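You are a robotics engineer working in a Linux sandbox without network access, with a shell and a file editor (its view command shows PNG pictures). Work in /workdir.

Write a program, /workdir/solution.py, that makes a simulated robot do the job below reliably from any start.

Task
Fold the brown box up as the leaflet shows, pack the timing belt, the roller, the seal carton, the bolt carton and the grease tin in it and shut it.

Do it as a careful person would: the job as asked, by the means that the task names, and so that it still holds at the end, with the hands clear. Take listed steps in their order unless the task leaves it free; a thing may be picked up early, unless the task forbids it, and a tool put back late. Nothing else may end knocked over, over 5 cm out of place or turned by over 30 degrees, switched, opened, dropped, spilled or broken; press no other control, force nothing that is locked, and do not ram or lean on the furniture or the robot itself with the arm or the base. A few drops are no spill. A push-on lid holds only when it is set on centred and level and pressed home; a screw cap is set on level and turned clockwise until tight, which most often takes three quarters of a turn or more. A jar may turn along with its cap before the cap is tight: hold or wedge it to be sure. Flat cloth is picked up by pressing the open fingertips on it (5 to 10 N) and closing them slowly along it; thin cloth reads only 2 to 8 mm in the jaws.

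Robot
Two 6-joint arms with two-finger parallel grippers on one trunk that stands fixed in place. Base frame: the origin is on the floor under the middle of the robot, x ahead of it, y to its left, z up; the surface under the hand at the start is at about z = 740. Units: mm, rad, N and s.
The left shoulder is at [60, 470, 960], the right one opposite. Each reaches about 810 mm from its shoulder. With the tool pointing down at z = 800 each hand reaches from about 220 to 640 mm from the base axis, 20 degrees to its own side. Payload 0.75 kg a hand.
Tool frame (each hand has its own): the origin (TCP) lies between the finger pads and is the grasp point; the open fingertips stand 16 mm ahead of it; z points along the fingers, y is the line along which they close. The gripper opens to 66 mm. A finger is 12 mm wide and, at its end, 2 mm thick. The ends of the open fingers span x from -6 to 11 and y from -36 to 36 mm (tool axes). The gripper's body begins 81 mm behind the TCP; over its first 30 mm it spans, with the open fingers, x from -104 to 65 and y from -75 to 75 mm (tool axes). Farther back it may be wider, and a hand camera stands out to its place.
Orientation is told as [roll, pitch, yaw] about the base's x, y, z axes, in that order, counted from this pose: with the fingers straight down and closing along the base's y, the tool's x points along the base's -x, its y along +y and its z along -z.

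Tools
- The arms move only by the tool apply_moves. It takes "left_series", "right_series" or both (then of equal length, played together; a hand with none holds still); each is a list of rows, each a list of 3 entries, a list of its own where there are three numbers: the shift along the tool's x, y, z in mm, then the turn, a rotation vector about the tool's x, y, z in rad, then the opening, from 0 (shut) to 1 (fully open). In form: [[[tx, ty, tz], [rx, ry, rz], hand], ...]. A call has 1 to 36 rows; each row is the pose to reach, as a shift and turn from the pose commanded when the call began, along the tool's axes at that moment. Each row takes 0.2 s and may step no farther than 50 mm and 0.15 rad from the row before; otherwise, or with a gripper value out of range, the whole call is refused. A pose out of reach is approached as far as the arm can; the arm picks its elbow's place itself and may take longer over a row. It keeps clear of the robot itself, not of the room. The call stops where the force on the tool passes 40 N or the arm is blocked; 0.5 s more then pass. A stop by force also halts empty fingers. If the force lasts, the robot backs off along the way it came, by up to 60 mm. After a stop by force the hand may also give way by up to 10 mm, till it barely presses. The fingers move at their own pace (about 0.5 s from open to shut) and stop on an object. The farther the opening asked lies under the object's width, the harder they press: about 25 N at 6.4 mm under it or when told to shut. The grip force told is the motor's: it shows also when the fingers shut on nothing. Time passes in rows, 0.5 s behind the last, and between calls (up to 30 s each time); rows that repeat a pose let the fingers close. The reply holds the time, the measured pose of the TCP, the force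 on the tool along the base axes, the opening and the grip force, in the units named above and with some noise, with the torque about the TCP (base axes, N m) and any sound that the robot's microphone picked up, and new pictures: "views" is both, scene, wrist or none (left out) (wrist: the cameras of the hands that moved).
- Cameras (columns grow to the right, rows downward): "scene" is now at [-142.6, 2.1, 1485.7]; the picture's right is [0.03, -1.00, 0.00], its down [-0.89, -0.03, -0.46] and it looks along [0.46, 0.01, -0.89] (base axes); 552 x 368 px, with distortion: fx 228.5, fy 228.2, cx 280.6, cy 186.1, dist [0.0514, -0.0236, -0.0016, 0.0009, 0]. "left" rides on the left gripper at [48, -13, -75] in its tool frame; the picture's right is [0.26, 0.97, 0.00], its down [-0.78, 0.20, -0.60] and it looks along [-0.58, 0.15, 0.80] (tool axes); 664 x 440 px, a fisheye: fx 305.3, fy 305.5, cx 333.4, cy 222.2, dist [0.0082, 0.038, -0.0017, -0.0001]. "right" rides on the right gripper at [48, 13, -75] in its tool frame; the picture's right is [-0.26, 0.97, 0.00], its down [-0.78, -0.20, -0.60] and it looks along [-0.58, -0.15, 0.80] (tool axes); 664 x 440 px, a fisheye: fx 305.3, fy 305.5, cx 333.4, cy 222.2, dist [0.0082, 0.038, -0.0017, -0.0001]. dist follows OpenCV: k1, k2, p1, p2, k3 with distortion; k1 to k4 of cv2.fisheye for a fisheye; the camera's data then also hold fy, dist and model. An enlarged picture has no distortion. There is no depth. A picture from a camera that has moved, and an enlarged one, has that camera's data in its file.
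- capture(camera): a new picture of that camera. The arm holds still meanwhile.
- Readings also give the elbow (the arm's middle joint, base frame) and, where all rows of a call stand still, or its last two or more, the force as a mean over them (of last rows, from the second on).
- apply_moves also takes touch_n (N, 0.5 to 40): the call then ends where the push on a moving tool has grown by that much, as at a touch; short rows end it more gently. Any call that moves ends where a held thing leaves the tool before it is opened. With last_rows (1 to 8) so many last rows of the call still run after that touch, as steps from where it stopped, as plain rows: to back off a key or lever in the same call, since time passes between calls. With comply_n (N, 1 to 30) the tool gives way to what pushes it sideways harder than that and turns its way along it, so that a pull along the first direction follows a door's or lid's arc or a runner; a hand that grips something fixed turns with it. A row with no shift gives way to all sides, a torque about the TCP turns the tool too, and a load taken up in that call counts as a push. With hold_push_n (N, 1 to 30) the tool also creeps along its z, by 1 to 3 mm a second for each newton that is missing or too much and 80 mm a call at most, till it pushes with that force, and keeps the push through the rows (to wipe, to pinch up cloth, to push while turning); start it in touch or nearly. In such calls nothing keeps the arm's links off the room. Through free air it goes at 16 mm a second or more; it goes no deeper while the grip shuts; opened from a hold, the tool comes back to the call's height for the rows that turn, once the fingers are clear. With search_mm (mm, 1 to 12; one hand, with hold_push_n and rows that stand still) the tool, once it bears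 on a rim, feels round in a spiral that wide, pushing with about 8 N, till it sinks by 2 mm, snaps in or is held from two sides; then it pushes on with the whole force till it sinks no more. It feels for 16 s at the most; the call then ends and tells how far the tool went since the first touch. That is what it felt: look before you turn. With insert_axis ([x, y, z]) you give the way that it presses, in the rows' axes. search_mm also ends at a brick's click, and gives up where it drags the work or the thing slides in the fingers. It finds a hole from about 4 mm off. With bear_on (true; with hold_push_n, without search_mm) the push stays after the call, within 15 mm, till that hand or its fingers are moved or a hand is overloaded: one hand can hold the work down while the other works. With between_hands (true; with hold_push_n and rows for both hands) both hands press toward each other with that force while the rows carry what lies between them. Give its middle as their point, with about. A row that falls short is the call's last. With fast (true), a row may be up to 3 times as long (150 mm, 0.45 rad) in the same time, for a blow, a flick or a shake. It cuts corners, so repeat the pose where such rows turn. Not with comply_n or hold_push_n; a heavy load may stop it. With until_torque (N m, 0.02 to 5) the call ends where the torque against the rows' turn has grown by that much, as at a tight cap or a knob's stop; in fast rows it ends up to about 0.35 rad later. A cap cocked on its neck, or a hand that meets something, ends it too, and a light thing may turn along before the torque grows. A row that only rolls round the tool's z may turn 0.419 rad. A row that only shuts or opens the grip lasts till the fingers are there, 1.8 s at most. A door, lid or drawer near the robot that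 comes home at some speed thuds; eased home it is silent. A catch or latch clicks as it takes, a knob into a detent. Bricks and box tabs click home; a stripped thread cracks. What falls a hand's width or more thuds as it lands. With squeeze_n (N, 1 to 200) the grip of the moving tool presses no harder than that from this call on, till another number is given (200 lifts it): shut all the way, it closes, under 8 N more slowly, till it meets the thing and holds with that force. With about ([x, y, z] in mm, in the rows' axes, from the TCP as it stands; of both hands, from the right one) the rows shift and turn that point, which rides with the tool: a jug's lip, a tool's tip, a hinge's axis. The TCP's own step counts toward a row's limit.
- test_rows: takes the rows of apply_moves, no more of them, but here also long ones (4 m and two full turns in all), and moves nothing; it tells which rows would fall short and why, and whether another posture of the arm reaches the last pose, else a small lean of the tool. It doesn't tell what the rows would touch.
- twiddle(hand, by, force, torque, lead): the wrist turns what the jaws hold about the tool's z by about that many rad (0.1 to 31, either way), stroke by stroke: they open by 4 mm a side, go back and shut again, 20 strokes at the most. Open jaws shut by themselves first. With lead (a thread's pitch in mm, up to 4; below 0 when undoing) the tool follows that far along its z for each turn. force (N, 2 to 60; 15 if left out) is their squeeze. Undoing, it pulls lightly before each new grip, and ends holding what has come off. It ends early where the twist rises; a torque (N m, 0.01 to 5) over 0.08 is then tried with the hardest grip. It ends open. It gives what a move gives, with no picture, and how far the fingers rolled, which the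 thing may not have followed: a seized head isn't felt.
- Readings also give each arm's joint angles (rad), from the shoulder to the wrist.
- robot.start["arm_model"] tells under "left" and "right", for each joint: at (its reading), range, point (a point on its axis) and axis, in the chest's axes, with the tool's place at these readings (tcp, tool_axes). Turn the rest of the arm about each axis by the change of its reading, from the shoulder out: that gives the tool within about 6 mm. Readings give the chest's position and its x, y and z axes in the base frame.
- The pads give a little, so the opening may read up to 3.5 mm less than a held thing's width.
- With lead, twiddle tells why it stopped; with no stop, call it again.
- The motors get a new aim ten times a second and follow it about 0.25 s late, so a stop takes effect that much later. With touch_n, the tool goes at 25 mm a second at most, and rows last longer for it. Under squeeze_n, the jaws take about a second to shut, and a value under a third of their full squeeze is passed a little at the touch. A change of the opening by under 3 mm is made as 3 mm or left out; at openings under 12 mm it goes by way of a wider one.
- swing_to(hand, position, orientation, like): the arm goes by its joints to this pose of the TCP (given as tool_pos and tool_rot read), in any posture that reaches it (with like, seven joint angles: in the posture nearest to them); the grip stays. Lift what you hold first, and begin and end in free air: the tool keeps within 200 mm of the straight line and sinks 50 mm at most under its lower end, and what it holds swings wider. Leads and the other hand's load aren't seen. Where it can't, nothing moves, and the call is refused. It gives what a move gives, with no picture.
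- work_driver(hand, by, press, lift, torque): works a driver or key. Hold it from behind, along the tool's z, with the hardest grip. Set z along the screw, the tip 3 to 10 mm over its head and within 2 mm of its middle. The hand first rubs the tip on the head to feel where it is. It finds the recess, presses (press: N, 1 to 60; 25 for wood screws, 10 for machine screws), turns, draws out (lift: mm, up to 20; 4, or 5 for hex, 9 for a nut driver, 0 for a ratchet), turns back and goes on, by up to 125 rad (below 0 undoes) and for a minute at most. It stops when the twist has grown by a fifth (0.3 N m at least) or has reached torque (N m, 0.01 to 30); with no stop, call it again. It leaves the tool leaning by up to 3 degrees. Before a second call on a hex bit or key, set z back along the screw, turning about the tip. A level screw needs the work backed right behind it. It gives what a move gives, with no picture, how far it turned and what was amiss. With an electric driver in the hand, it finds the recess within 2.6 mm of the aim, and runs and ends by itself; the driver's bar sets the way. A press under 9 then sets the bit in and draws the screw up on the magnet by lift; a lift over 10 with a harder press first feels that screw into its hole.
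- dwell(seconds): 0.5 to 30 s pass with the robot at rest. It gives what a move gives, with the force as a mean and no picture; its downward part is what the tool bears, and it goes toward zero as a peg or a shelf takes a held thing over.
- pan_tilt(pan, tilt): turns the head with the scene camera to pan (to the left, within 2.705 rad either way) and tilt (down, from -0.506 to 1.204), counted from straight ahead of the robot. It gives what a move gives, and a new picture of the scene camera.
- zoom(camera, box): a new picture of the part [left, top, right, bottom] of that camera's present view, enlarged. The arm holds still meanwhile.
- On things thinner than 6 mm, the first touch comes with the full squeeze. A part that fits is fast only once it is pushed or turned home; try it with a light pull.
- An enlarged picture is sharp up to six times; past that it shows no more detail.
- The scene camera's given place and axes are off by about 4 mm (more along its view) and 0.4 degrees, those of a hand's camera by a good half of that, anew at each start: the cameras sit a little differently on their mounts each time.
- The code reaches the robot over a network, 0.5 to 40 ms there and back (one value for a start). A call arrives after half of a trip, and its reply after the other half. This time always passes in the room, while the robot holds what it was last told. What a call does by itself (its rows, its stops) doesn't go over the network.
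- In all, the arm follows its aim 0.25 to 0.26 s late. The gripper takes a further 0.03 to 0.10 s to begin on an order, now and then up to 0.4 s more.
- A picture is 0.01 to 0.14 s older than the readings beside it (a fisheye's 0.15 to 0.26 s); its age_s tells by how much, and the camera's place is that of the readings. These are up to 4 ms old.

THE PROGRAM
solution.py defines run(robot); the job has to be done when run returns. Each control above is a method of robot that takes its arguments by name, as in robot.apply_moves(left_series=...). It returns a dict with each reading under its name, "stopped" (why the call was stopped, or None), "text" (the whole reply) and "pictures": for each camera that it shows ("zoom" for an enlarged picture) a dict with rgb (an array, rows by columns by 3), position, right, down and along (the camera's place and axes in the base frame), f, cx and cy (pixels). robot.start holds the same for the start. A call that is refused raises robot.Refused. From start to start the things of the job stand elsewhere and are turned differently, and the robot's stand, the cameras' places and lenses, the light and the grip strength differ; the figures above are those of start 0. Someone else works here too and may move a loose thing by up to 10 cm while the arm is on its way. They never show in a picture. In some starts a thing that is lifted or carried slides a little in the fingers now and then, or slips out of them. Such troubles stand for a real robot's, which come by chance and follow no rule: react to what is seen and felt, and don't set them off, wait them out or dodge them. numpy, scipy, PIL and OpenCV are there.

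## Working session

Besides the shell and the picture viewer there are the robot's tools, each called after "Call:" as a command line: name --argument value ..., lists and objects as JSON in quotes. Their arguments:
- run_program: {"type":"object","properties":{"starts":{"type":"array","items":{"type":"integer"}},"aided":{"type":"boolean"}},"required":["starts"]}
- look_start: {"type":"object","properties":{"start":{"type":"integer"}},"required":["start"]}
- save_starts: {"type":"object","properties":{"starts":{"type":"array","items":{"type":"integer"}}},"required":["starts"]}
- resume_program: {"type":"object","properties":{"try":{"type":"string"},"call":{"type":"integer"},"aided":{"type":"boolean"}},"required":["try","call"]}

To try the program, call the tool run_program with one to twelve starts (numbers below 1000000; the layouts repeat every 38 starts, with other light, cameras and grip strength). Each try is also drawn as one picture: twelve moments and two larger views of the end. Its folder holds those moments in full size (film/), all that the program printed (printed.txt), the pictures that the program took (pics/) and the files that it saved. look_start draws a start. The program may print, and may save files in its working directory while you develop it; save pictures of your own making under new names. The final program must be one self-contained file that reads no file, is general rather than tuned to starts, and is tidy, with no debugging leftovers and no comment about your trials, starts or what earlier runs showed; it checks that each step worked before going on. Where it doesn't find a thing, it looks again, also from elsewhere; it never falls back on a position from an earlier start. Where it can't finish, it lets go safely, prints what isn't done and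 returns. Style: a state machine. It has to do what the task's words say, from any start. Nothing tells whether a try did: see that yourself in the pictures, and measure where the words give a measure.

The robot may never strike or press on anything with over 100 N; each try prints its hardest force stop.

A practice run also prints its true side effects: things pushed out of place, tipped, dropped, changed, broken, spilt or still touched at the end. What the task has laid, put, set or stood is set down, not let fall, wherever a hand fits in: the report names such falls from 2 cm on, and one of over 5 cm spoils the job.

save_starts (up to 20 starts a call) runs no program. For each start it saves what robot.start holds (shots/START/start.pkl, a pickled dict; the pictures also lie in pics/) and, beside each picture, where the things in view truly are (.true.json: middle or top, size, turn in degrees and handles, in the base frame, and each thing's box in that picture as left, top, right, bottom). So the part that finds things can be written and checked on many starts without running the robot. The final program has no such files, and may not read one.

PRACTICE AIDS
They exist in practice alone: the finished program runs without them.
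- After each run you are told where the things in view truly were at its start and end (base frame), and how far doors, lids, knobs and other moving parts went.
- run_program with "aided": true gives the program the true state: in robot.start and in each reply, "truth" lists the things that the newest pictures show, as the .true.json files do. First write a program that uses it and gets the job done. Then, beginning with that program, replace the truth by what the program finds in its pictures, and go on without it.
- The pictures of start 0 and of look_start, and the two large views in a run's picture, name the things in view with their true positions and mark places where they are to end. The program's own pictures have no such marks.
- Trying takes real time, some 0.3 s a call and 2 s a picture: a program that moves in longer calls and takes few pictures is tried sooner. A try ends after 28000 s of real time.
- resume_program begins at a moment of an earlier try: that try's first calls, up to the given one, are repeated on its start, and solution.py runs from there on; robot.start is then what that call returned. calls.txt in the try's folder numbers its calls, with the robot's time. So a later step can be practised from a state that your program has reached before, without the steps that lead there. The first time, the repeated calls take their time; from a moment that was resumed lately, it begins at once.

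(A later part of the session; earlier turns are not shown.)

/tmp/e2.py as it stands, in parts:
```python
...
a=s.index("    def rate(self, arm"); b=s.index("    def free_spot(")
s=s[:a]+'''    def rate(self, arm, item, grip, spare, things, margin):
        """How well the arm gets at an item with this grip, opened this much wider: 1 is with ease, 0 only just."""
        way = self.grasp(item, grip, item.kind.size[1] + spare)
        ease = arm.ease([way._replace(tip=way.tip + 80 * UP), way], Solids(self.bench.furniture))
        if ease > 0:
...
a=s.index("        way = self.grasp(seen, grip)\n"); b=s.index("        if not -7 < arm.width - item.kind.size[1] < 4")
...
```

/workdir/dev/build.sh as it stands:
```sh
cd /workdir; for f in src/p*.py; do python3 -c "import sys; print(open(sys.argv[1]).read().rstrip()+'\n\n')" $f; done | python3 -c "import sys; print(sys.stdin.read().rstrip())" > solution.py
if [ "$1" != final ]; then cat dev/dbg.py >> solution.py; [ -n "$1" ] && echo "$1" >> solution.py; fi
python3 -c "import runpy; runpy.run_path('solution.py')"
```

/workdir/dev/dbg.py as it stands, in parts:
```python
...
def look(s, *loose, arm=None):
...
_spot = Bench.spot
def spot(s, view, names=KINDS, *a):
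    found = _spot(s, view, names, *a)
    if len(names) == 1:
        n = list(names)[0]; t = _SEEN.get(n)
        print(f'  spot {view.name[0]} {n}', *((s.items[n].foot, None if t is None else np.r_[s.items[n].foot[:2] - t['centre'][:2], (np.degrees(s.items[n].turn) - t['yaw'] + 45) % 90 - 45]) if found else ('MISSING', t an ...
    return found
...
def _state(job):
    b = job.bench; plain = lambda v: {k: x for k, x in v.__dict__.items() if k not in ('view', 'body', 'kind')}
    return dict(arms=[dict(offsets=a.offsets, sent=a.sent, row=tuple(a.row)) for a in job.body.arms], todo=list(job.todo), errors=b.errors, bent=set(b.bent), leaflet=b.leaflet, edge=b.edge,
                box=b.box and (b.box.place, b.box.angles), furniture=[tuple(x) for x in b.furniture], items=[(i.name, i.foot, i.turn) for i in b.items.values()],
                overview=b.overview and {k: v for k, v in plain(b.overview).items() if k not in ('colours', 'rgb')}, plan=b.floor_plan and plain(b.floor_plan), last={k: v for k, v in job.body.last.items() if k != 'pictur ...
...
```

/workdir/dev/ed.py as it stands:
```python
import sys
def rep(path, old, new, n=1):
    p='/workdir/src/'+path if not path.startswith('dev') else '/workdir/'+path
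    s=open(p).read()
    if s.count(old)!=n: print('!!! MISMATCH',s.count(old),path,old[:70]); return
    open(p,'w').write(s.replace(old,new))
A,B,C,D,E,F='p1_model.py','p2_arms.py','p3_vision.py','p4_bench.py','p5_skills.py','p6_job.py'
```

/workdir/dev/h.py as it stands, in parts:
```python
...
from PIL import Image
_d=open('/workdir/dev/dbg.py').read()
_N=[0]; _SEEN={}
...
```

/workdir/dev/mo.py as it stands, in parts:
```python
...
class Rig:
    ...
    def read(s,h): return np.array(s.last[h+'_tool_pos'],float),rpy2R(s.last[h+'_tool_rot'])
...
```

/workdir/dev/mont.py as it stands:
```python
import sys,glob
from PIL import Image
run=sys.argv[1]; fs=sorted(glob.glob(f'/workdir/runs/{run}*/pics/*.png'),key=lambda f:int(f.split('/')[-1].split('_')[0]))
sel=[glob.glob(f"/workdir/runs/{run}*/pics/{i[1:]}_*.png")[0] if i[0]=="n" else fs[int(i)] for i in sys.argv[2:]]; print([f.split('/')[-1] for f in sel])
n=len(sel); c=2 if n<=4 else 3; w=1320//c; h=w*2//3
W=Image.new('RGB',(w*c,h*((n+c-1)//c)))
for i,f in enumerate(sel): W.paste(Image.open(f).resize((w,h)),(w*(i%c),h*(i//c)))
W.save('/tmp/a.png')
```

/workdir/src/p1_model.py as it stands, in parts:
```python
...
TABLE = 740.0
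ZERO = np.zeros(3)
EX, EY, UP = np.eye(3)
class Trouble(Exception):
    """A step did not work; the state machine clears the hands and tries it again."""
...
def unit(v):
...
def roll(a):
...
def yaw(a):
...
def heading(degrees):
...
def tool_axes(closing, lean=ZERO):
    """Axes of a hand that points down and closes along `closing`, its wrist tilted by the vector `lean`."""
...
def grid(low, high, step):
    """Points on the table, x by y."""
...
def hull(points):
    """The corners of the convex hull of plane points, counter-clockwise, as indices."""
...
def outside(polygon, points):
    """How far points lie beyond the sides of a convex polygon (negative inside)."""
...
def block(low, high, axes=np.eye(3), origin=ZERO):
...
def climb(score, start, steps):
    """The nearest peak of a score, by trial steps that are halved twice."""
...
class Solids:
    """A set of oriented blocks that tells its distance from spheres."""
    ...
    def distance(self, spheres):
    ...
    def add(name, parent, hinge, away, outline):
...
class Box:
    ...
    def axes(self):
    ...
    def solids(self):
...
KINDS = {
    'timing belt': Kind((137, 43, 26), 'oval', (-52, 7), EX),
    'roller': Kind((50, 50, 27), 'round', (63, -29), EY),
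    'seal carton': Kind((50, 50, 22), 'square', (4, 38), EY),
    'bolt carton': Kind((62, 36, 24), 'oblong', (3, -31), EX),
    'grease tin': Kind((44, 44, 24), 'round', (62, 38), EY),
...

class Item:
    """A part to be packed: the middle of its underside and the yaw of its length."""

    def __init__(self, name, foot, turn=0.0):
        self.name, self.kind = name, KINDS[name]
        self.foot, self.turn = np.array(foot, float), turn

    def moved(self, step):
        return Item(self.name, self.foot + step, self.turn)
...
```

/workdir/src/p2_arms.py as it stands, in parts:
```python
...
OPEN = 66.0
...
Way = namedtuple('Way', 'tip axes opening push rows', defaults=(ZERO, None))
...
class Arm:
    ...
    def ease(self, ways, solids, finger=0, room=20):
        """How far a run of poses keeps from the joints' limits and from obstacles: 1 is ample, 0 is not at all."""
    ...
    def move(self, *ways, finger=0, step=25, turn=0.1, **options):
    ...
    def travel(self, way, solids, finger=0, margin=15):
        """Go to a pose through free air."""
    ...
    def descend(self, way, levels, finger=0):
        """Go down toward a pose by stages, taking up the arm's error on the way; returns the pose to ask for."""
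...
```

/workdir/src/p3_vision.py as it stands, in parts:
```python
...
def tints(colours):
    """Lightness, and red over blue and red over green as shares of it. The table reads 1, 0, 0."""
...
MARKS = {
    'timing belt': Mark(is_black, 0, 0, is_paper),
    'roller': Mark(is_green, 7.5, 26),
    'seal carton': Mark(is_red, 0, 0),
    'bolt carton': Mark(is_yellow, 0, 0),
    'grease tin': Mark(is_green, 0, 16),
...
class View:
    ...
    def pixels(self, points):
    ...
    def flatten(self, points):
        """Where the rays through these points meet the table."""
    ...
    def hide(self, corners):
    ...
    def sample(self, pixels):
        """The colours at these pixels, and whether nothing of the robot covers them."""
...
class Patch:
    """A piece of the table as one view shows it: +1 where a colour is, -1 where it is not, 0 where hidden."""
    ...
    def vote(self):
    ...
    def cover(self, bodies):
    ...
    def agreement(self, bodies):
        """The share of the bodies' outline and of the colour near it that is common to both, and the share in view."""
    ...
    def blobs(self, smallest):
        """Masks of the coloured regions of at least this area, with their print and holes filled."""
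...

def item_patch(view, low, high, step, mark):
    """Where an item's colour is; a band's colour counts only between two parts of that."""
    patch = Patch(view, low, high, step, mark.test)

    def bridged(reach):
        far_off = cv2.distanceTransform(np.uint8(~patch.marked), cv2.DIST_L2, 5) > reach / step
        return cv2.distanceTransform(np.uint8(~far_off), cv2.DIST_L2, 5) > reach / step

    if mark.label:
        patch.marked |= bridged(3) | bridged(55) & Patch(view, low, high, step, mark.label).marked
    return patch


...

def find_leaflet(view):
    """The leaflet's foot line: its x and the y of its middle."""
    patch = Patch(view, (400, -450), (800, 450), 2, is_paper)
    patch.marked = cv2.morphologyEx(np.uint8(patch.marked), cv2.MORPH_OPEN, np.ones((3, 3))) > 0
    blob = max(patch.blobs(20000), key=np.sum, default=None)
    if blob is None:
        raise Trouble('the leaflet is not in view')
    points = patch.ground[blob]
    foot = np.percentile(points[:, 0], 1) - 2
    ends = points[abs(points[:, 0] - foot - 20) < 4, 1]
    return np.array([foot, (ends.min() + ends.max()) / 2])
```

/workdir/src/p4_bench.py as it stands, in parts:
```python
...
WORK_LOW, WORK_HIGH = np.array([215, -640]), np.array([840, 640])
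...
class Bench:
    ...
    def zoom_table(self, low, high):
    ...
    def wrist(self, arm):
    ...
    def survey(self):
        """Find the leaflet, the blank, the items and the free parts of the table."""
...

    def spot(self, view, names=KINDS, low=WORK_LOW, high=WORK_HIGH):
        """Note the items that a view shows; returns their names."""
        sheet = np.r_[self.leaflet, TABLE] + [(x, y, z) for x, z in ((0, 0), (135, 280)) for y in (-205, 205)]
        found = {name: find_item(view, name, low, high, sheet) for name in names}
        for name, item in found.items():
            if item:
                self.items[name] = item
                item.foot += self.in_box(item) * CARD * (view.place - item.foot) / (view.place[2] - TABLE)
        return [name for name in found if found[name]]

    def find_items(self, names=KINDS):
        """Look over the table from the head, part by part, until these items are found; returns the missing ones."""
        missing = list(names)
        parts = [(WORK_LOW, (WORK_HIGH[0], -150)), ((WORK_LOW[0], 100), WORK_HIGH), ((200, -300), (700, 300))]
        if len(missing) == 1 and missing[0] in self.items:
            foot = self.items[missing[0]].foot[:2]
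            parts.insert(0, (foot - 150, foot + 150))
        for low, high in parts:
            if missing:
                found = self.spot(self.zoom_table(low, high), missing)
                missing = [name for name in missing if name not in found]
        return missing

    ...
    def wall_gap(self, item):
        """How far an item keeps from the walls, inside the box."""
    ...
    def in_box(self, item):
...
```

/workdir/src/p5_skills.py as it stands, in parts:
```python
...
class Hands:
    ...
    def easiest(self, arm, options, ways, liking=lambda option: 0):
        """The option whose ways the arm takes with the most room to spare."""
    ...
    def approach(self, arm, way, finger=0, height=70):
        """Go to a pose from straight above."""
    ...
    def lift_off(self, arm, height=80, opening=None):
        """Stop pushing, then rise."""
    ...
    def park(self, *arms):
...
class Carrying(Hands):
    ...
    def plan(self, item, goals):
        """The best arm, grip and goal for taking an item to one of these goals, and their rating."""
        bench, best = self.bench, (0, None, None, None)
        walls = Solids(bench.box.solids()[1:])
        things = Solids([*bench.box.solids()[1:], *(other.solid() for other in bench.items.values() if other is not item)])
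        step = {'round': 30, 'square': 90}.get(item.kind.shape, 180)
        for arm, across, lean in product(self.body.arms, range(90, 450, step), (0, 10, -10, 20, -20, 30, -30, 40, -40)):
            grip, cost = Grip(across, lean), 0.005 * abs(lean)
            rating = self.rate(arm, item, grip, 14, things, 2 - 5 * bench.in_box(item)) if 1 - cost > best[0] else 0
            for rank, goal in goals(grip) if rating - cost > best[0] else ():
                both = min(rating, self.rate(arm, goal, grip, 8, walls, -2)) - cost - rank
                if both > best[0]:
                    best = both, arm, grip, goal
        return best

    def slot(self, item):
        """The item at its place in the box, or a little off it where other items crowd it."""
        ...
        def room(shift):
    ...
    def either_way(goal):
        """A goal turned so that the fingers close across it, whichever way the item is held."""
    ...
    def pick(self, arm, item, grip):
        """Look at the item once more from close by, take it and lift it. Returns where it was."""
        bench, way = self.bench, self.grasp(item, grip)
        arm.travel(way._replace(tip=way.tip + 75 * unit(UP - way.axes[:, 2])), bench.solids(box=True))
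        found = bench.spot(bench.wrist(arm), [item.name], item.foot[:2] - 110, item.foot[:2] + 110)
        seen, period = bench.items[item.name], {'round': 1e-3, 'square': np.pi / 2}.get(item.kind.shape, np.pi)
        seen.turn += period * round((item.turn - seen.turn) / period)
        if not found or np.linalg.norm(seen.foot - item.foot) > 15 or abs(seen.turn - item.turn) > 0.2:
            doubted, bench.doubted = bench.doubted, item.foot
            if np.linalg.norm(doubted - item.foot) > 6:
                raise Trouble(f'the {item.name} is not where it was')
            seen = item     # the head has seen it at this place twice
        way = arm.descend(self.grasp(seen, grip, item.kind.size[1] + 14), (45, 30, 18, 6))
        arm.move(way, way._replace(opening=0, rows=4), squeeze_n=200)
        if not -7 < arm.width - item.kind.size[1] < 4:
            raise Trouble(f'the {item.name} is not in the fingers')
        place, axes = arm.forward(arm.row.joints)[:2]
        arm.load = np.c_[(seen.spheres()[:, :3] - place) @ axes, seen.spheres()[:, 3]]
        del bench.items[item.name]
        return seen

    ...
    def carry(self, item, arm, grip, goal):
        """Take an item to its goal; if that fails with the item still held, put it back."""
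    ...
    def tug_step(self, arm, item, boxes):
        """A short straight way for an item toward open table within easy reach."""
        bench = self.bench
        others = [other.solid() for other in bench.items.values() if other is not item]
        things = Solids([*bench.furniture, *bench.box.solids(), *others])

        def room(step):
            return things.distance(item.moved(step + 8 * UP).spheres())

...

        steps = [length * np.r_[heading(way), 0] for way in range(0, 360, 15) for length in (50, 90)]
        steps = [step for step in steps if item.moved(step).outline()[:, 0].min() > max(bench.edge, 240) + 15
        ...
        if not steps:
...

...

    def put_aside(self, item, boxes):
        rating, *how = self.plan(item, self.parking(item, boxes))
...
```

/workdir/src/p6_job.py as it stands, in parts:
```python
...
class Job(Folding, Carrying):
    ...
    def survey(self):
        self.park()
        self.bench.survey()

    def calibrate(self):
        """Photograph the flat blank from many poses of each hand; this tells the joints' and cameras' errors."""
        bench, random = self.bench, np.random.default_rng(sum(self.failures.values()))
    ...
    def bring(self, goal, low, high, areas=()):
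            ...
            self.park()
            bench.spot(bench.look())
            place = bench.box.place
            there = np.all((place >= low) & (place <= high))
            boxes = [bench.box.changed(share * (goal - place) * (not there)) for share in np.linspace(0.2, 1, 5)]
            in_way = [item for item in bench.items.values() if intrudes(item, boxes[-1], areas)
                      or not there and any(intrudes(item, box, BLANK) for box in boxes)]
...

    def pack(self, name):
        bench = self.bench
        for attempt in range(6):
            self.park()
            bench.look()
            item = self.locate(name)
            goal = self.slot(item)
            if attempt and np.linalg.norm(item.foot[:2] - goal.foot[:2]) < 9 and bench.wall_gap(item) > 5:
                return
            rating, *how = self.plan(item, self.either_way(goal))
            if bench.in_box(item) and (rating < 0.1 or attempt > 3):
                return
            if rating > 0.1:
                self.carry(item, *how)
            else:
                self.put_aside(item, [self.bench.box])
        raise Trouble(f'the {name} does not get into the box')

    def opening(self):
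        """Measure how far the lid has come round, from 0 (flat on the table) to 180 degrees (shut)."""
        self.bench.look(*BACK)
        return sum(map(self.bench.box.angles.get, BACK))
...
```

```bash
cd /workdir; ls runs/130_start56/pics | grep png | sort -n | head -14 | tr '\n' ' '; python3 dev/mont.py 130 0 1 3 4
```

```text
895_zoom.png 896_zoom.png 897_zoom.png 898_zoom.png 901_left.png 907_zoom.png 908_zoom.png 909_zoom.png 910_zoom.png 913_left.png 917_left.png 920_left.png 923_left.png 927_left.png ['895_zoom.png', '896_zoom.png', '898_zoom.png', '901_left.png']
```

View /tmp/a.png

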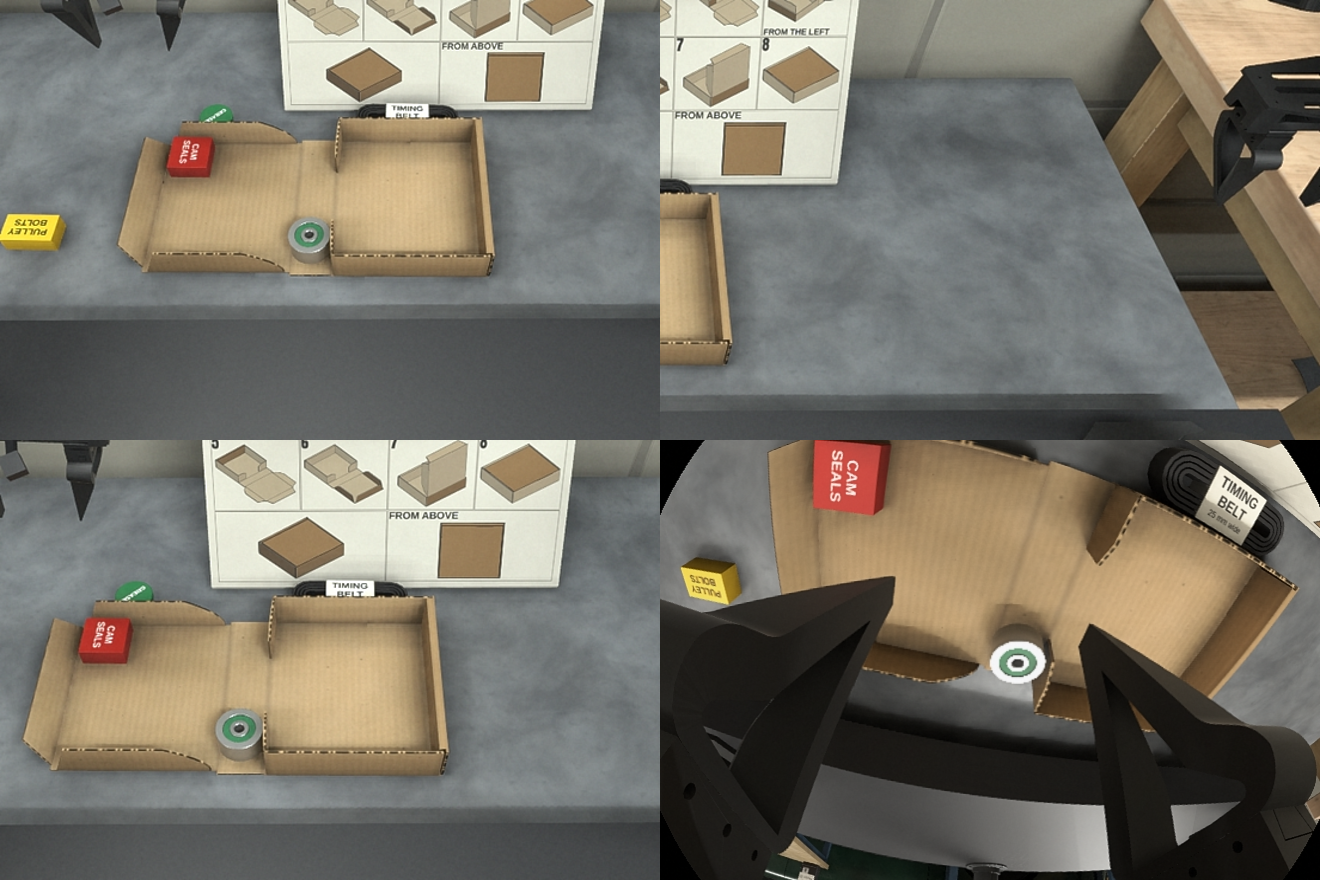

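```bash
cd /workdir; sh dev/build.sh "MAX_FAIL=5;STOP_AT='raise the lid';RUN='128';RESYNC=1"
```

```text
(no output)
```

Call:
resume_program --try "128_start56" --call 825 --aided true

```text
start 56: the program ran to its end; ended at 2182 s after 198 calls; force stops 0; side effects: kit grease was dropped, not set down; timing belt was let fall 5 cm into its place; roller was let fall 4 cm into its place; seal carton was let fall 4 cm into its place; grease tin was let fall 6 cm into its place; picture: runs/131_start56/film.png
truly, at the start (base frame, mm): brown box middle [348.0, -157.0, 741.0], turned 7.0 degrees; timing belt middle [463.0, -467.0, 753.0], turned 128.0 degrees; brown box inside top [348.0, -156.0, 743.0], turned 7.0 degrees; roller middle [298.0, -490.0, 753.0], turned 42.0 degrees; seal carton middle [575.0, 200.0, 751.0], turned -99.0 degrees; bolt carton middle [366.0, 359.0, 752.0], turned 98.0 degrees; grease tin middle [480.0, 279.0, 752.0], turned 152.0 degrees; brown box lid middle [319.0, 67.0, 741.0], turned to 0.0 degrees (shut 90.0, open 0.0); brown box front wall middle [363.0, -272.0, 741.0], turned to -0.0 degrees (shut 90.0, open 0.0); brown box left lid wing middle [204.0, 55.0, 741.0], turned to 0.0 degrees (shut 90.0, open 0.0); brown box lid flap middle [306.0, 172.0, 741.0], turned to 0.0 degrees (shut 90.0, open 0.0); brown box wall top middle [366.0, -299.0, 741.0], turned to -0.0 degrees (shut 90.0, open 0.0); brown box inner wall middle [370.0, -326.0, 741.0], turned to 0.0 degrees (shut 90.0, open 0.0); brown box back wall middle [333.0, -43.0, 741.0], turned to -0.0 degrees (shut 90.0, open 0.0); brown box left front ear middle [238.0, -290.0, 741.0], turned to -0.0 degrees (shut 90.0, open 0.0); brown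 box left side middle [223.0, -173.0, 741.0], turned to 0.0 degrees (shut 90.0, open 0.0)
truly, at the end (base frame, mm): brown box middle [378.0, -26.0, 741.0], turned 0.0 degrees; timing belt middle [504.0, -26.0, 753.0], turned -92.0 degrees; brown box inside top [378.0, -24.0, 743.0], turned 0.0 degrees; roller middle [316.0, 92.0, 756.0], turned 43.0 degrees; seal carton middle [444.0, 252.0, 754.0], turned 179.0 degrees; bolt carton middle [331.0, 424.0, 752.0], turned 89.0 degrees; grease tin middle [506.0, 227.0, 752.0], turned 135.0 degrees; scrap tray middle [375.0, 660.0, 753.0], turned -90.0 degrees; brown box lid flap middle [380.0, 298.0, 758.0], turned to 54.3 degrees (shut 90.0, open 0.0); vice jaw middle [133.0, -830.0, 950.0], slid to -0.0 (shut 0.0, open 80.0); brown box left lid wing middle [283.0, 204.0, 760.0], turned to 91.6 degrees (shut 90.0, open 0.0); vice screw bar middle [58.0, -830.0, 926.0], turned to -0.0 degrees (shut 0.0, open 200.0); brown box lid middle [379.0, 200.0, 741.0], turned to 0.0 degrees (shut 90.0, open 0.0); brown box right lid wing middle [478.0, 203.0, 760.0], turned to 85.7 degrees (shut 90.0, open 0.0)
truly, parts that move: brown box lid turns from 90 (shut) to 0 (open) degrees: 0 at the start, 0 to 0 on the way, 0 at the end; brown box front wall turns from 90 (shut) to 0 (open) degrees: -0 at the start, -0 to 89.4 on the way, 89.4 at the end; brown box left lid wing turns from 90 (shut) to 0 (open) degrees: 0 at the start, 0 to 91.6 on the way, 91.6 at the end; brown box lid flap turns from 90 (shut) to 0 (open) degrees: 0 at the start, 0 to 54.3 on the way, 54.3 at the end; brown box wall top turns from 90 (shut) to 0 (open) degrees: -0 at the start, -0 to 88.3 on the way, 88.3 at the end; brown box inner wall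 turns from 90 (shut) to 0 (open) degrees: 0 at the start, 0 to 90.8 on the way, 90.8 at the end; brown box back wall turns from 90 (shut) to 0 (open) degrees: -0 at the start, -0 to -0 on the way, 0 at the end; brown box left front ear turns from 90 (shut) to 0 (open) degrees: -0 at the start, -0 to -0 on the way, -0 at the end
```

```bash
cd /workdir; cut -c1-220 runs/131_start56/printed.txt | grep -v "look" | uniq -c | head -70
```

```text
      1 restored /workdir/runs/128_start56/st_1541.2_270.pkl 1544.3
      1 == pack the timing belt @call 828 t=1547
      3   spot s timing belt MISSING ([504.0, -26.0, 753.0], 0)
      5   spot l timing belt MISSING ([504.0, -26.0, 753.0], 0)
      5   spot r timing belt MISSING ([504.0, -26.0, 753.0], 0)
      1 Failed to pack the timing belt: the timing belt cannot be found.
      1 == pack the timing belt @call 867 t=1674
      3   spot s timing belt MISSING ([504.0, -26.0, 753.0], 0)
      5   spot l timing belt MISSING ([504.0, -26.0, 753.0], 0)
      5   spot r timing belt MISSING ([504.0, -26.0, 753.0], 0)
      1 Failed to pack the timing belt: the timing belt cannot be found.
      1 == pack the timing belt @call 906 t=1801
      3   spot s timing belt MISSING ([504.0, -26.0, 753.0], 0)
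      5   spot l timing belt MISSING ([504.0, -26.0, 753.0], 0)
      5   spot r timing belt MISSING ([504.0, -26.0, 753.0], 0)
      1 Failed to pack the timing belt: the timing belt cannot be found.
      1 == pack the timing belt @call 945 t=1928
      3   spot s timing belt MISSING ([504.0, -26.0, 753.0], 0)
      5   spot l timing belt MISSING ([504.0, -26.0, 753.0], 0)
      5   spot r timing belt MISSING ([504.0, -26.0, 753.0], 0)
      1 Failed to pack the timing belt: the timing belt cannot be found.
      1 == pack the timing belt @call 984 t=2055
      3   spot s timing belt MISSING ([504.0, -26.0, 753.0], 0)
      5   spot l timing belt MISSING ([504.0, -26.0, 753.0], 0)
      5   spot r timing belt MISSING ([504.0, -26.0, 753.0], 0)
      1 Failed to pack the timing belt: the timing belt cannot be found.
      1 == pack the timing belt @call 1023 t=2182
      1 Not done: pack the timing belt, pack the roller, pack the seal carton, pack the bolt carton, pack the grease tin, raise the lid, shut the box.
      1 final flap=54 fwg=86 nw=92
      1                                                                                                                                                                                                                             
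```

```bash
cd /workdir; python3 - <<'EOF'
from PIL import Image
import glob
fs=sorted(glob.glob('runs/126_start47/pics/*.png'),key=lambda f:int(f.split('/')[-1].split('_')[0]))
im=Image.open(fs[-1]); print(fs[-1], im.size); im.resize((im.width*2,im.height*2),Image.LANCZOS).save('/tmp/a.png')
EOF
grep DROP runs/126_start47/printed.txt; ls runs/126_start47
```

```text
runs/126_start47/pics/906_zoom.png (552, 372)
DROP seal carton (-30, 335) -> [-25.3 371.4  25. ] {'size': [50.0, 50.0, 22.0], 'yaw': 90.0, 'tilt': 90}
DROP bolt carton (92, 230) -> [ 30.8 225.8  15. ] {'size': [62.0, 36.0, 24.0], 'yaw': 0.0, 'tilt': 180}
DROP grease tin (45, 328) -> [ 51.9 270.8  15. ] {'size': [44.0, 44.0, 24.0], 'yaw': -105.0, 'tilt': 0}
DROP roller (95, -30) -> [ 78.1 -31.5  28. ] {'size': [50.0, 50.0, 27.0], 'yaw': 91.0, 'tilt': 90}
DROP timing belt (-20, -92) -> [ -51.1 -139.5   21. ] {'size': [137.0, 43.0, 26.0], 'yaw': -176.0, 'tilt': 90}
calls.txt
film
film.png
look000.pkl
look001.pkl
look002.pkl
look003.pkl
look004.pkl
moves.txt
pics
printed.txt
solution.py
st_1567.2_286.pkl
```

View /tmp/a.png

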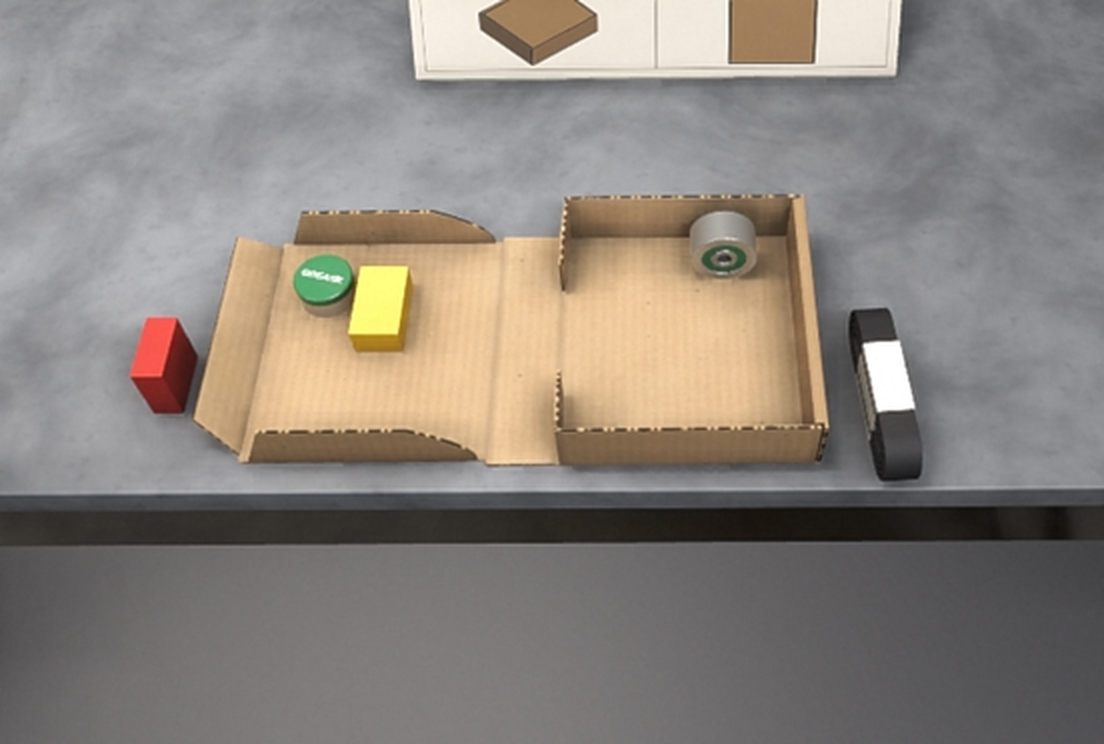

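```bash
cd /workdir; cp -r src src_bak_131; python3 - <<'EOF'
exec(open('/workdir/dev/ed.py').read())
s=open('/workdir/src/'+A).read()
a=s.index("class Item:")
s=s[:a].rstrip()+'''
UPRIGHT, ON_SIDE, ON_END = range(3)
STANCES = np.eye(3), roll(np.pi / 2), roll(np.pi / 2) @ yaw(np.pi / 2)


class Item:
    """A part to be packed: the middle of its underside, the yaw of its length, and how it stands."""

    def __init__(self, name, foot, turn=0.0, stance=UPRIGHT):
        self.name, self.kind = name, KINDS[name]
        self.foot, self.turn, self.stance = np.array(foot, float), turn, stance
        self.size = np.abs(STANCES[stance] @ self.kind.size)

    @property
    def tipped(self):
        return self.stance != UPRIGHT

    def moved(self, step):
        return Item(self.name, self.foot + step, self.turn, self.stance)

    def corners(self, inset=0, bottom=0):
        length, width, height = np.subtract(self.kind.size, (2 * inset, 2 * inset, 0))
        if self.kind.shape in ('square', 'oblong'):
            flat = np.array([(1, 1), (-1, 1), (-1, -1), (1, -1)]) * (length / 2, width / 2)
        else:
            flat = heading(np.arange(7.5, 360, 15)).T * width / 2
            flat[:, 0] += np.sign(flat[:, 0]) * (length - width) / 2
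        body = np.vstack([np.c_[flat, np.full(len(flat), z - height / 2)] for z in (bottom, height)])
        return body @ (yaw(self.turn) @ STANCES[self.stance]).T + self.foot + self.size[2] / 2 * UP

    def outline(self, inset=0):
        flat = np.unique(self.corners(inset)[:, :2].round(2), axis=0)
        return flat[hull(flat)]

    def solid(self):
        length, width, height = self.size
        return block((-length / 2, -width / 2, 0), (length / 2, width / 2, height), yaw(self.turn), self.foot)

    def spheres(self):
        length, width, height = self.size
        return np.array([np.r_[self.foot + yaw(self.turn) @ (x, y, height / 2), 15]
                         for x in np.linspace(12 - length / 2, length / 2 - 12, 2 + int(length / 60))
                         for y in (12 - width / 2, width / 2 - 12)])
'''
open('/workdir/src/'+A,'w').write(s)

s=open('/workdir/src/'+C).read()
a=s.index("def item_patch("); b=s.index("def find_leaflet(")
s=s[:a]+'''def item_patch(view, low, high, step, mark, walls):
    """Where an item's colour is, or may be behind `walls`; a band's colour counts only between two parts of that."""
    patch = Patch(view, low, high, step, mark.test)

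    def bridged(reach):
        far_off = cv2.distanceTransform(np.uint8(~patch.marked), cv2.DIST_L2, 5) > reach / step
        return cv2.distanceTransform(np.uint8(~far_off), cv2.DIST_L2, 5) > reach / step

    if mark.label:
        patch.marked |= bridged(3) | bridged(55) & Patch(view, low, high, step, mark.label).marked
    patch.known &= patch.marked | (patch.cover(walls) == 0)
    return patch


def fit_item(patch, name, stance, middle):
    """The item, standing this way, that best fits the colour round `middle`; the shares in common and in view."""
    mark, view, turning = MARKS[name], patch.view, stance != UPRIGHT or KINDS[name].shape != 'round'
    facing = np.arctan2(*(view.place[:2] - middle)[::-1]) * turning

    def placed(x):
        return Item(name, (x[0], x[1], TABLE), x[2], stance)

    def coloured(x):
        return placed(x).corners(mark.inset, mark.bottom)

    def score(x):
        return patch.score([coloured(x)])

    starts = [np.r_[2 * middle - view.flatten(coloured((*middle, turn))).mean(0), turn]
              for turn in facing + np.radians(np.arange(0, 180 if turning else 1, 6))]
    x = climb(score, max(starts, key=score), (2, 2, 0.04 * turning))
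    return placed(x), *patch.agreement([coloured(x)])


def find_item(view, name, low, high, screen, walls=None):
    """The item of this name within a part of the table, or None. Pictures on the `screen` don't count.

    Given the box's `walls`, an item is also found where they hide much of it, or where it has tipped over.
    """
    kind, mark, shadow, found = KINDS[name], MARKS[name], view.flatten(screen), []
    least, stances = (0.6, [UPRIGHT]) if walls is None else (0.35, [UPRIGHT, ON_SIDE, ON_END][:2 + (kind.shape == 'oblong')])
    wide = item_patch(view, np.subtract(low, 60), np.add(high, 60), 2, mark, ())
    area, reach = (kind.size[0] - 2 * mark.inset) * (kind.size[1] - 2 * mark.inset), kind.size[0] + 10
    for blob in wide.blobs(0.65 * least * area):
        middle = wide.ground[blob].mean(0)[:2]
        if blob.sum() * 4 > 4 * area or outside(shadow[hull(shadow)], middle) < -15:
            continue
        patch = item_patch(view, middle - reach, middle + reach, 1, mark, walls or ())
        shape = max(patch.blobs(0), key=np.sum, default=None)
        if shape is None or (shape & patch.marked).sum() < 0.55 * (shape & patch.known).sum():
            continue
        patch.marked, patch.known = shape, patch.known | shape
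        patch.votes = patch.vote()
        for stance in stances:
            item, common, in_view = fit_item(patch, name, stance, middle)
            top = grid(item.foot - 15, item.foot + 15, 2) + item.size[2] * UP
            labelled = not mark.label or mark.label(*tints(view.sample(view.pixels(top))[0])).mean() > 0.5 * least
            if common > 0.72 and in_view > least and labelled and np.all((item.foot[:2] > low) & (item.foot[:2] < high)):
                found.append((common - 0.04 * item.tipped, item))
    return max(found, key=lambda entry: entry[0])[1] if found else None


'''+s[b:]
open('/workdir/src/'+C,'w').write(s)

rep(D, '''    def spot(self, view, names=KINDS, low=WORK_LOW, high=WORK_HIGH):
        """Note the items that a view shows; returns their names."""
        sheet = np.r_[self.leaflet, TABLE] + [(x, y, z) for x, z in ((0, 0), (135, 280)) for y in (-205, 205)]
        found = {name: find_item(view, name, low, high, sheet) for name in names}
''', '''    def spot(self, view, names=KINDS, low=WORK_LOW, high=WORK_HIGH, keen=False):
        """Note the items that a view shows; returns their names. A keen look also finds half-hidden and tipped ones."""
        sheet = np.r_[self.leaflet, TABLE] + [(x, y, z) for x, z in ((0, 0), (135, 280)) for y in (-205, 205)]
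        walls = [corners for corners in self.box.corners() if corners[:, 2].max() > TABLE + 10] if keen else None
        for name in self.items.keys() - set(names) if keen else ():
            view.hide(self.items[name].corners())
        found = {name: find_item(view, name, low, high, sheet, walls) for name in names}
''')
rep(D, "def find_items(self, names=KINDS):", "def find_items(self, names=KINDS, keen=False):")
rep(D, "found = self.spot(self.zoom_table(low, high), missing)", "found = self.spot(self.zoom_table(low, high), missing, keen=keen)")
rep('dev/dbg.py', '''def spot(s, view, names=KINDS, *a):
    found = _spot(s, view, names, *a)''', '''def spot(s, view, names=KINDS, *a, **k):
    found = _spot(s, view, names, *a, **k)''')
rep('dev/dbg.py', "print(f'  spot {view.name[0]} {n}', *(", "print(f'  spot {view.name[0]}{\"K\" * bool(k.get(\"keen\"))} {n}', *([f'STANCE{s.items[n].stance}/{t and t.get(\"tilt\")}'] if found and (s.items[n].stance or t and t.get('tilt')) else []), *(")
rep('dev/dbg.py', "(i.name, i.foot, i.turn) for", "(i.name, i.foot, i.turn, i.stance) for")
EOF
grep -n "kind.size" src/p[4-6]*.py; cat dev/v2.py | head -30; cat dev/reg.py | head -40
```

```text
src/p5_skills.py:499:        way = self.grasp(item, grip, item.kind.size[1] + spare)
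src/p5_skills.py:525:        fingers = np.array([(1, 1), (-1, 1), (-1, -1), (1, -1)]) * (8, kind.size[1] / 2 + 14) @ yaw(turn)[:2, :2].T
src/p5_skills.py:574:        way = arm.descend(self.grasp(seen, grip, item.kind.size[1] + 14), (45, 30, 18, 6))
src/p5_skills.py:576:        if not -7 < arm.width - item.kind.size[1] < 4:
src/p5_skills.py:587:        if not -7 < arm.width - goal.kind.size[1] < 6:
src/p5_skills.py:604:            if len(arm.load) and arm.width > item.kind.size[1] - 7:
src/p5_skills.py:633:        step, size, card = self.tug_step(arm, item, boxes), np.array(item.kind.size), Solids(bench.box.solids())
import pickle,glob,time,sys,json
exec(''.join(open(f).read()+'\n\n' for f in sorted(glob.glob('/workdir/src/p*.py'))))
np.set_printoptions(precision=1,suppress=True,linewidth=200)
poses=np.load('/workdir/dev/poses.npy')
class Refused(Exception): pass
class Fake:
    Refused=Refused
    def __init__(s,r): s.start=r
def start_of(st): return pickle.load(open(f'/workdir/shots/{st}/start.pkl','rb'))
def truth_of(st):
    d={}
    for f in glob.glob(f'/workdir/shots/{st}/pics/*.true.json'):
        for t in json.load(open(f))['things']: d[t['name']]=t
    return d
def parked(r):
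    b=Body(Fake(r))
    for a in b.arms: a.row=a.row._replace(joints=a.solve(Way(np.array([270,-a.sign*560,1010.]),FINGERS_DOWN,66)))
    return b
# old (/tmp/p3_old.py) against new item finding on a run's pictures
exec(open('/workdir/dev/h.py').read())
from multiprocessing import Pool
OLD = dict(globals()); exec(open('/tmp/p3_old.py').read(), OLD)
NAMES = sys.argv[2].split(',')
def one(run):
    sts = sorted(glob.glob(f'{run}/st_*.pkl'), key=lambda f: float(f.split('st_')[1].split('_')[0]))
    if len(sts) < 3: return []
    job = job_of(sts[2]); out = []
    sheet = np.r_[job.bench.leaflet, TABLE] + [(x, y, z) for x, z in ((0, 0), (135, 280)) for y in (-205, 205)]
    fs = sorted(glob.glob(f'{run}/pics/*.png'), key=lambda f: int(f.split('/')[-1].split('_')[0]))
    for f in fs[4:]:
        try:
            if 'zoom' in f:
                d = json.load(open(f[:-3] + 'json')); d['rgb'] = np.array(Image.open(f).convert('RGB')); v = View(d, job.bench.errors['scene'], job.body.arms); lo, hi = WORK_LOW, WORK_HIGH
                if d['f'] < 800 and int(f.split('/')[-1].split('_')[0]) > 12: continue
            elif 'scene' in f: continue
            else:
                v = wview(f); c = v.flatten(v.place + v.axes @ (0, -0.5, 1) * 100); lo, hi = c - 110, c + 110
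        except Trouble: continue
        for n in NAMES:
            a, b = OLD['find_item'](v, n, lo, hi, sheet), find_item(v, n, lo, hi, sheet)
            if a or b: out.append((f[14:], n, a and a.foot[:2], b and b.foot[:2]))
    return out
if __name__ == '__main__':
    res = sum(Pool(8).map(one, sorted(glob.glob('/workdir/runs/' + sys.argv[1]))), [])
    both = [r for r in res if r[2] is not None and r[3] is not None]
    print(len(both), 'both; shift', np.percentile([np.linalg.norm(r[2] - r[3]) for r in both], (50, 90, 99, 100)))
    for r in res:
        if r[2] is None or r[3] is None or np.linalg.norm(r[2] - r[3]) > 3: print(*r)
```

```bash
cd /workdir; sed -i 's/item\.kind\.size/item.size/g; s/goal\.kind\.size/goal.size/g' src/p5_skills.py; python3 - <<'EOF'
exec(open('/workdir/dev/ed.py').read())
rep(E, '''        step = {'round': 30, 'square': 90}.get(item.kind.shape, 180)
        for arm, across, lean in product(self.body.arms, range(90, 450, step), (0, 10, -10, 20, -20, 30, -30, 40, -40)):
''', '''        ways_across = () if item.tipped else range(90, 450, {'round': 30, 'square': 90}.get(item.kind.shape, 180))
        for arm, across, lean in product(self.body.arms, ways_across, (0, 10, -10, 20, -20, 30, -30, 40, -40)):
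''')
rep(E, '''        found = bench.spot(bench.wrist(arm), [item.name], item.foot[:2] - 110, item.foot[:2] + 110)
        seen, period = bench.items[item.name], {'round': 1e-3, 'square': np.pi / 2}.get(item.kind.shape, np.pi)
''', '''        found = bench.spot(bench.wrist(arm), [item.name], item.foot[:2] - 110, item.foot[:2] + 110, keen=True)
        seen, period = bench.items[item.name], {'round': 1e-3, 'square': np.pi / 2}.get(item.kind.shape, np.pi)
        if seen.tipped:
            self.park()
            self.tug(seen, [bench.box])
            raise Trouble(f'the {item.name} had tipped over')
''')
s=open('/workdir/src/'+E).read()
a=s.index("        steps = [length * np.r_[heading(way), 0]"); b=s.index("    def put_aside(self")
s=s[:a]+'''        ways = product(np.degrees(item.turn) + (90, 270), [45]) if item.tipped else product(range(0, 360, 15), (25, 50, 90))
        steps = [length * np.r_[heading(way), 0] for way, length in ways]
        steps = [step for step in steps if (item.foot + step)[0] > max(bench.edge, 225) + 25
                 and all(room(share * step) > min(0, room(ZERO)) - 1 - 8 * item.tipped for share in (0.15, 0.4, 0.7, 1))]
        if not steps:
            raise Trouble(f'the {item.name} cannot be reached')
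        return max(steps, key=merit)

    def tug(self, item, boxes):
        """Draw an item that can't be gripped to a better place: hooked from behind, or else by its top.

        Drawn sideways by its top, an item that stands on its edge lies down.
        """
        bench, arm = self.bench, self.left if item.foot[1] > boxes[-1].place[1] else self.right
        step, card, opening = self.tug_step(arm, item, boxes), Solids(bench.box.solids()), 0 if item.tipped else 20
        inward = unit((arm.shoulder - item.foot) * (1, 1, 0))
        behind = unit(step) * (22 + 1 / np.abs(2 * unit(step) @ yaw(item.turn) / item.size).max())
        hands = [*product(np.outer((1, -1), np.cross(UP, inward)), (0, 20, 35, 43, 50)),
                 *product([*bench.box.axes.T[:2], *-bench.box.axes.T[:2]], [0])]

        def ways(option):
            (closing, lean), hooked = option
            tip = item.foot + (item.size[2] + 5 * np.sin(np.radians(lean))) * UP - hooked * (behind + 13 * UP)
            start = Way(tip, tool_axes(closing, lean * inward), opening)
            return [start, start._replace(tip=tip + step + 10 * hooked * unit(step))]

        def liking(option):
            (_, lean), hooked = option
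            poses = [q for q in map(arm.solve, ways(option)) if q is not None]
            return hooked - 0.005 * lean + min([0] + [card.distance(arm.spheres(q, opening)) - 6 * hooked for q in poses]) / 3

        del bench.items[item.name]
        option = self.easiest(arm, product(hands, [0] if item.tipped else [1, 0]), ways, liking)
        (start, end), hooked = ways(option), option[1]
        self.approach(arm, start._replace(tip=start.tip + 45 * UP))
        bias, press = arm.descend(start, (38, 22 if hooked else 10)).tip - start.tip, 6 * (hooked - 1) * UP
        arm.move(start._replace(tip=start.tip + bias, push=press),
                 end._replace(tip=end.tip + bias, push=2 * unit(step) + press), step=6)
        self.lift_off(arm)
        bench.items[item.name] = item.moved(step)

    def locate(self, name):
        """Find an item afresh: from the head, else with the hands' cameras from several places."""
        bench = self.bench
        if not bench.find_items([name]) or not bench.find_items([name], keen=True):
            return bench.items[name]
        for arm, (x, y) in product(self.body.arms, ((330, 400), (520, 400), (330, 200), (500, 200), (380, 60), (450, 60))):
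            way = Way(np.array([x, -arm.sign * y, TABLE + 170]), tool_axes(EY, -20 * EX), OPEN)
            way = way._replace(axes=tool_axes(-EY, 5 * EX)) if x < 400 else way
            if arm.ease([way], bench.solids(box=True)) > 0.3:
                arm.travel(way, bench.solids(box=True))
                found = bench.spot(bench.wrist(arm), [name], keen=True)
                self.park(arm)
                if found:
                    return bench.items[name]
        bench.items.pop(name, None)
        raise Trouble(f'the {name} cannot be found')

'''+s[b:]
open('/workdir/src/'+E,'w').write(s)
rep(F, '''        bench.survey()
        for name in KINDS.keys() - bench.items.keys():
            self.locate(name)
''', '''        bench.survey()
''')
rep(F, '''            bench.spot(bench.look())
            place = bench.box.place
''', '''            bench.spot(bench.look())
            for name in sorted(KINDS.keys() - bench.items.keys()):
                self.locate(name)
            place = bench.box.place
''')
s=open('/workdir/src/'+F).read()
a=s.index("    def pack(self"); b=s.index("    def opening(self")
s=s[:a]+'''    def pack(self, name):
        """Set an item down at its place in the box. One that has fallen in is taken up again, if that can be done."""
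        bench, set_down = self.bench, False
        for attempt in range(7):
            self.park()
            bench.look()
            item = self.locate(name)
            goal, inside = self.slot(item), bench.in_box(item) and not item.tipped
            if inside and set_down and np.linalg.norm(item.foot[:2] - goal.foot[:2]) < 9 and bench.wall_gap(item) > 5:
                return
            rating, *how = self.plan(item, self.either_way(goal))
            if inside and (set_down and rating < 0.1 or attempt + self.failures[f'pack the {name}'] > 4):
                return
            if rating > 0.1:
                self.carry(item, *how)
                set_down = True
            else:
                self.put_aside(item, [bench.box])
        raise Trouble(f'the {name} does not get into the box')

'''+s[b:]
open('/workdir/src/'+F,'w').write(s)
EOF
sed -i 's/np.degrees(item.turn) + (90, 270)/np.degrees(item.turn) + np.array([90, 270])/' src/p5_skills.py
sh dev/build.sh "MAX_FAIL=5;STOP_AT='raise the lid';RUN='128';RESYNC=1"
cat > /tmp/ev.sh <<'EOF'
cut -c1-200 /workdir/runs/$1*/printed.txt | grep -v "  look" | grep -v "^ *$" | sed 's/np.float64//g; s/array//g' | uniq -c | sed 's/^ *1 //' | head -${2:-80}
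EOF
cp /tmp/ev.sh dev/pv.sh
```

```text
(no output)
```

Call:
resume_program --try "128_start56" --call 825 --aided true

```text
start 56: the program ran to its end; ended at 1938 s after 143 calls; force stops 0; side effects: kit grease was dropped, not set down; timing belt was let fall 5 cm into its place; roller was let fall 4 cm into its place; seal carton was let fall 4 cm into its place; grease tin was let fall 6 cm into its place; picture: runs/132_start56/film.png
truly, at the start (base frame, mm): brown box middle [348.0, -157.0, 741.0], turned 7.0 degrees; timing belt middle [463.0, -467.0, 753.0], turned 128.0 degrees; brown box inside top [348.0, -156.0, 743.0], turned 7.0 degrees; roller middle [298.0, -490.0, 753.0], turned 42.0 degrees; seal carton middle [575.0, 200.0, 751.0], turned -99.0 degrees; bolt carton middle [366.0, 359.0, 752.0], turned 98.0 degrees; grease tin middle [480.0, 279.0, 752.0], turned 152.0 degrees; brown box lid middle [319.0, 67.0, 741.0], turned to 0.0 degrees (shut 90.0, open 0.0); brown box front wall middle [363.0, -272.0, 741.0], turned to -0.0 degrees (shut 90.0, open 0.0); brown box left lid wing middle [204.0, 55.0, 741.0], turned to 0.0 degrees (shut 90.0, open 0.0); brown box lid flap middle [306.0, 172.0, 741.0], turned to 0.0 degrees (shut 90.0, open 0.0); brown box wall top middle [366.0, -299.0, 741.0], turned to -0.0 degrees (shut 90.0, open 0.0); brown box inner wall middle [370.0, -326.0, 741.0], turned to 0.0 degrees (shut 90.0, open 0.0); brown box back wall middle [333.0, -43.0, 741.0], turned to -0.0 degrees (shut 90.0, open 0.0); brown box left front ear middle [238.0, -290.0, 741.0], turned to -0.0 degrees (shut 90.0, open 0.0); brown box left side middle [223.0, -173.0, 741.0], turned to 0.0 degrees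 (shut 90.0, open 0.0)
truly, at the end (base frame, mm): brown box middle [378.0, -26.0, 741.0], turned 0.0 degrees; timing belt middle [504.0, -26.0, 753.0], turned -92.0 degrees; brown box inside top [378.0, -24.0, 743.0], turned 0.0 degrees; roller middle [316.0, 92.0, 756.0], turned 43.0 degrees; seal carton middle [444.0, 252.0, 754.0], turned 179.0 degrees; bolt carton middle [331.0, 424.0, 752.0], turned 89.0 degrees; grease tin middle [506.0, 227.0, 752.0], turned 135.0 degrees; scrap tray middle [375.0, 660.0, 753.0], turned -90.0 degrees; brown box lid flap middle [380.0, 298.0, 758.0], turned to 54.3 degrees (shut 90.0, open 0.0); vice jaw middle [133.0, -830.0, 950.0], slid to -0.0 (shut 0.0, open 80.0); brown box left lid wing middle [283.0, 204.0, 760.0], turned to 91.6 degrees (shut 90.0, open 0.0); brown box lid middle [379.0, 200.0, 741.0], turned to 0.0 degrees (shut 90.0, open 0.0); brown box right lid wing middle [478.0, 203.0, 760.0], turned to 85.7 degrees (shut 90.0, open 0.0)
truly, parts that move: brown box lid turns from 90 (shut) to 0 (open) degrees: 0 at the start, 0 to 0 on the way, 0 at the end; brown box front wall turns from 90 (shut) to 0 (open) degrees: -0 at the start, -0 to 89.4 on the way, 89.4 at the end; brown box left lid wing turns from 90 (shut) to 0 (open) degrees: 0 at the start, 0 to 91.6 on the way, 91.6 at the end; brown box lid flap turns from 90 (shut) to 0 (open) degrees: 0 at the start, 0 to 54.3 on the way, 54.3 at the end; brown box wall top turns from 90 (shut) to 0 (open) degrees: -0 at the start, -0 to 88.3 on the way, 88.3 at the end; brown box inner wall turns from 90 (shut) to 0 (open) degrees: 0 at the start, 0 to 90.8 on the way, 90.8 at the end; brown box back wall turns from 90 (shut) to 0 (open) degrees: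 -0 at the start, -0 to -0 on the way, 0 at the end; brown box left front ear turns from 90 (shut) to 0 (open) degrees: -0 at the start, -0 to -0 on the way, -0 at the end
```

```bash
cd /workdir; sh dev/pv.sh 132
```

```text
restored /workdir/runs/128_start56/st_1541.2_270.pkl 1544.3
== pack the timing belt @call 828 t=1547
      3   spot s timing belt MISSING ([504.0, -26.0, 753.0], 0)
      3   spot sK timing belt MISSING ([504.0, -26.0, 753.0], 0)
      5   spot lK timing belt MISSING ([504.0, -26.0, 753.0], 0)
  spot lK timing belt [500.  -13.2 740. ] [-4.  12.8  1.8]
      2   plan[855] ('timing belt', 0, None, None, None)
Failed to pack the timing belt: the left hand cannot get to its work.
== pack the timing belt @call 856 t=1626
      3   spot s timing belt MISSING ([504.0, -26.0, 753.0], 0)
      3   spot sK timing belt MISSING ([504.0, -26.0, 753.0], 0)
      5   spot lK timing belt MISSING ([504.0, -26.0, 753.0], 0)
  spot lK timing belt [500.1 -13.8 740. ] [-3.9 12.2  1.8]
      2   plan[883] ('timing belt', 0, None, None, None)
Failed to pack the timing belt: the left hand cannot get to its work.
== pack the timing belt @call 884 t=1704
      3   spot s timing belt MISSING ([504.0, -26.0, 753.0], 0)
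      3   spot sK timing belt MISSING ([504.0, -26.0, 753.0], 0)
      5   spot lK timing belt MISSING ([504.0, -26.0, 753.0], 0)
  spot lK timing belt [500.  -13.4 740. ] [-4.  12.6  2.2]
      2   plan[911] ('timing belt', 0, None, None, None)
Failed to pack the timing belt: the left hand cannot get to its work.
== pack the timing belt @call 912 t=1782
      3   spot s timing belt MISSING ([504.0, -26.0, 753.0], 0)
      3   spot sK timing belt MISSING ([504.0, -26.0, 753.0], 0)
      5   spot lK timing belt MISSING ([504.0, -26.0, 753.0], 0)
  spot lK timing belt [500.  -13.2 740. ] [-4.  12.8  1.9]
      2   plan[939] ('timing belt', 0, None, None, None)
Failed to pack the timing belt: the left hand cannot get to its work.
== pack the timing belt @call 940 t=1860
      3   spot s timing belt MISSING ([504.0, -26.0, 753.0], 0)
      3   spot sK timing belt MISSING ([504.0, -26.0, 753.0], 0)
      5   spot lK timing belt MISSING ([504.0, -26.0, 753.0], 0)
  spot lK timing belt [500.  -13.7 740. ] [-4.  12.3  2. ]
      2   plan[967] ('timing belt', 0, None, None, None)
Failed to pack the timing belt: the left hand cannot get to its work.
== pack the timing belt @call 968 t=1938
Not done: pack the timing belt, pack the roller, pack the seal carton, pack the bolt carton, pack the grease tin, raise the lid, shut the box.
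final flap=54 fwg=86 nw=92
```

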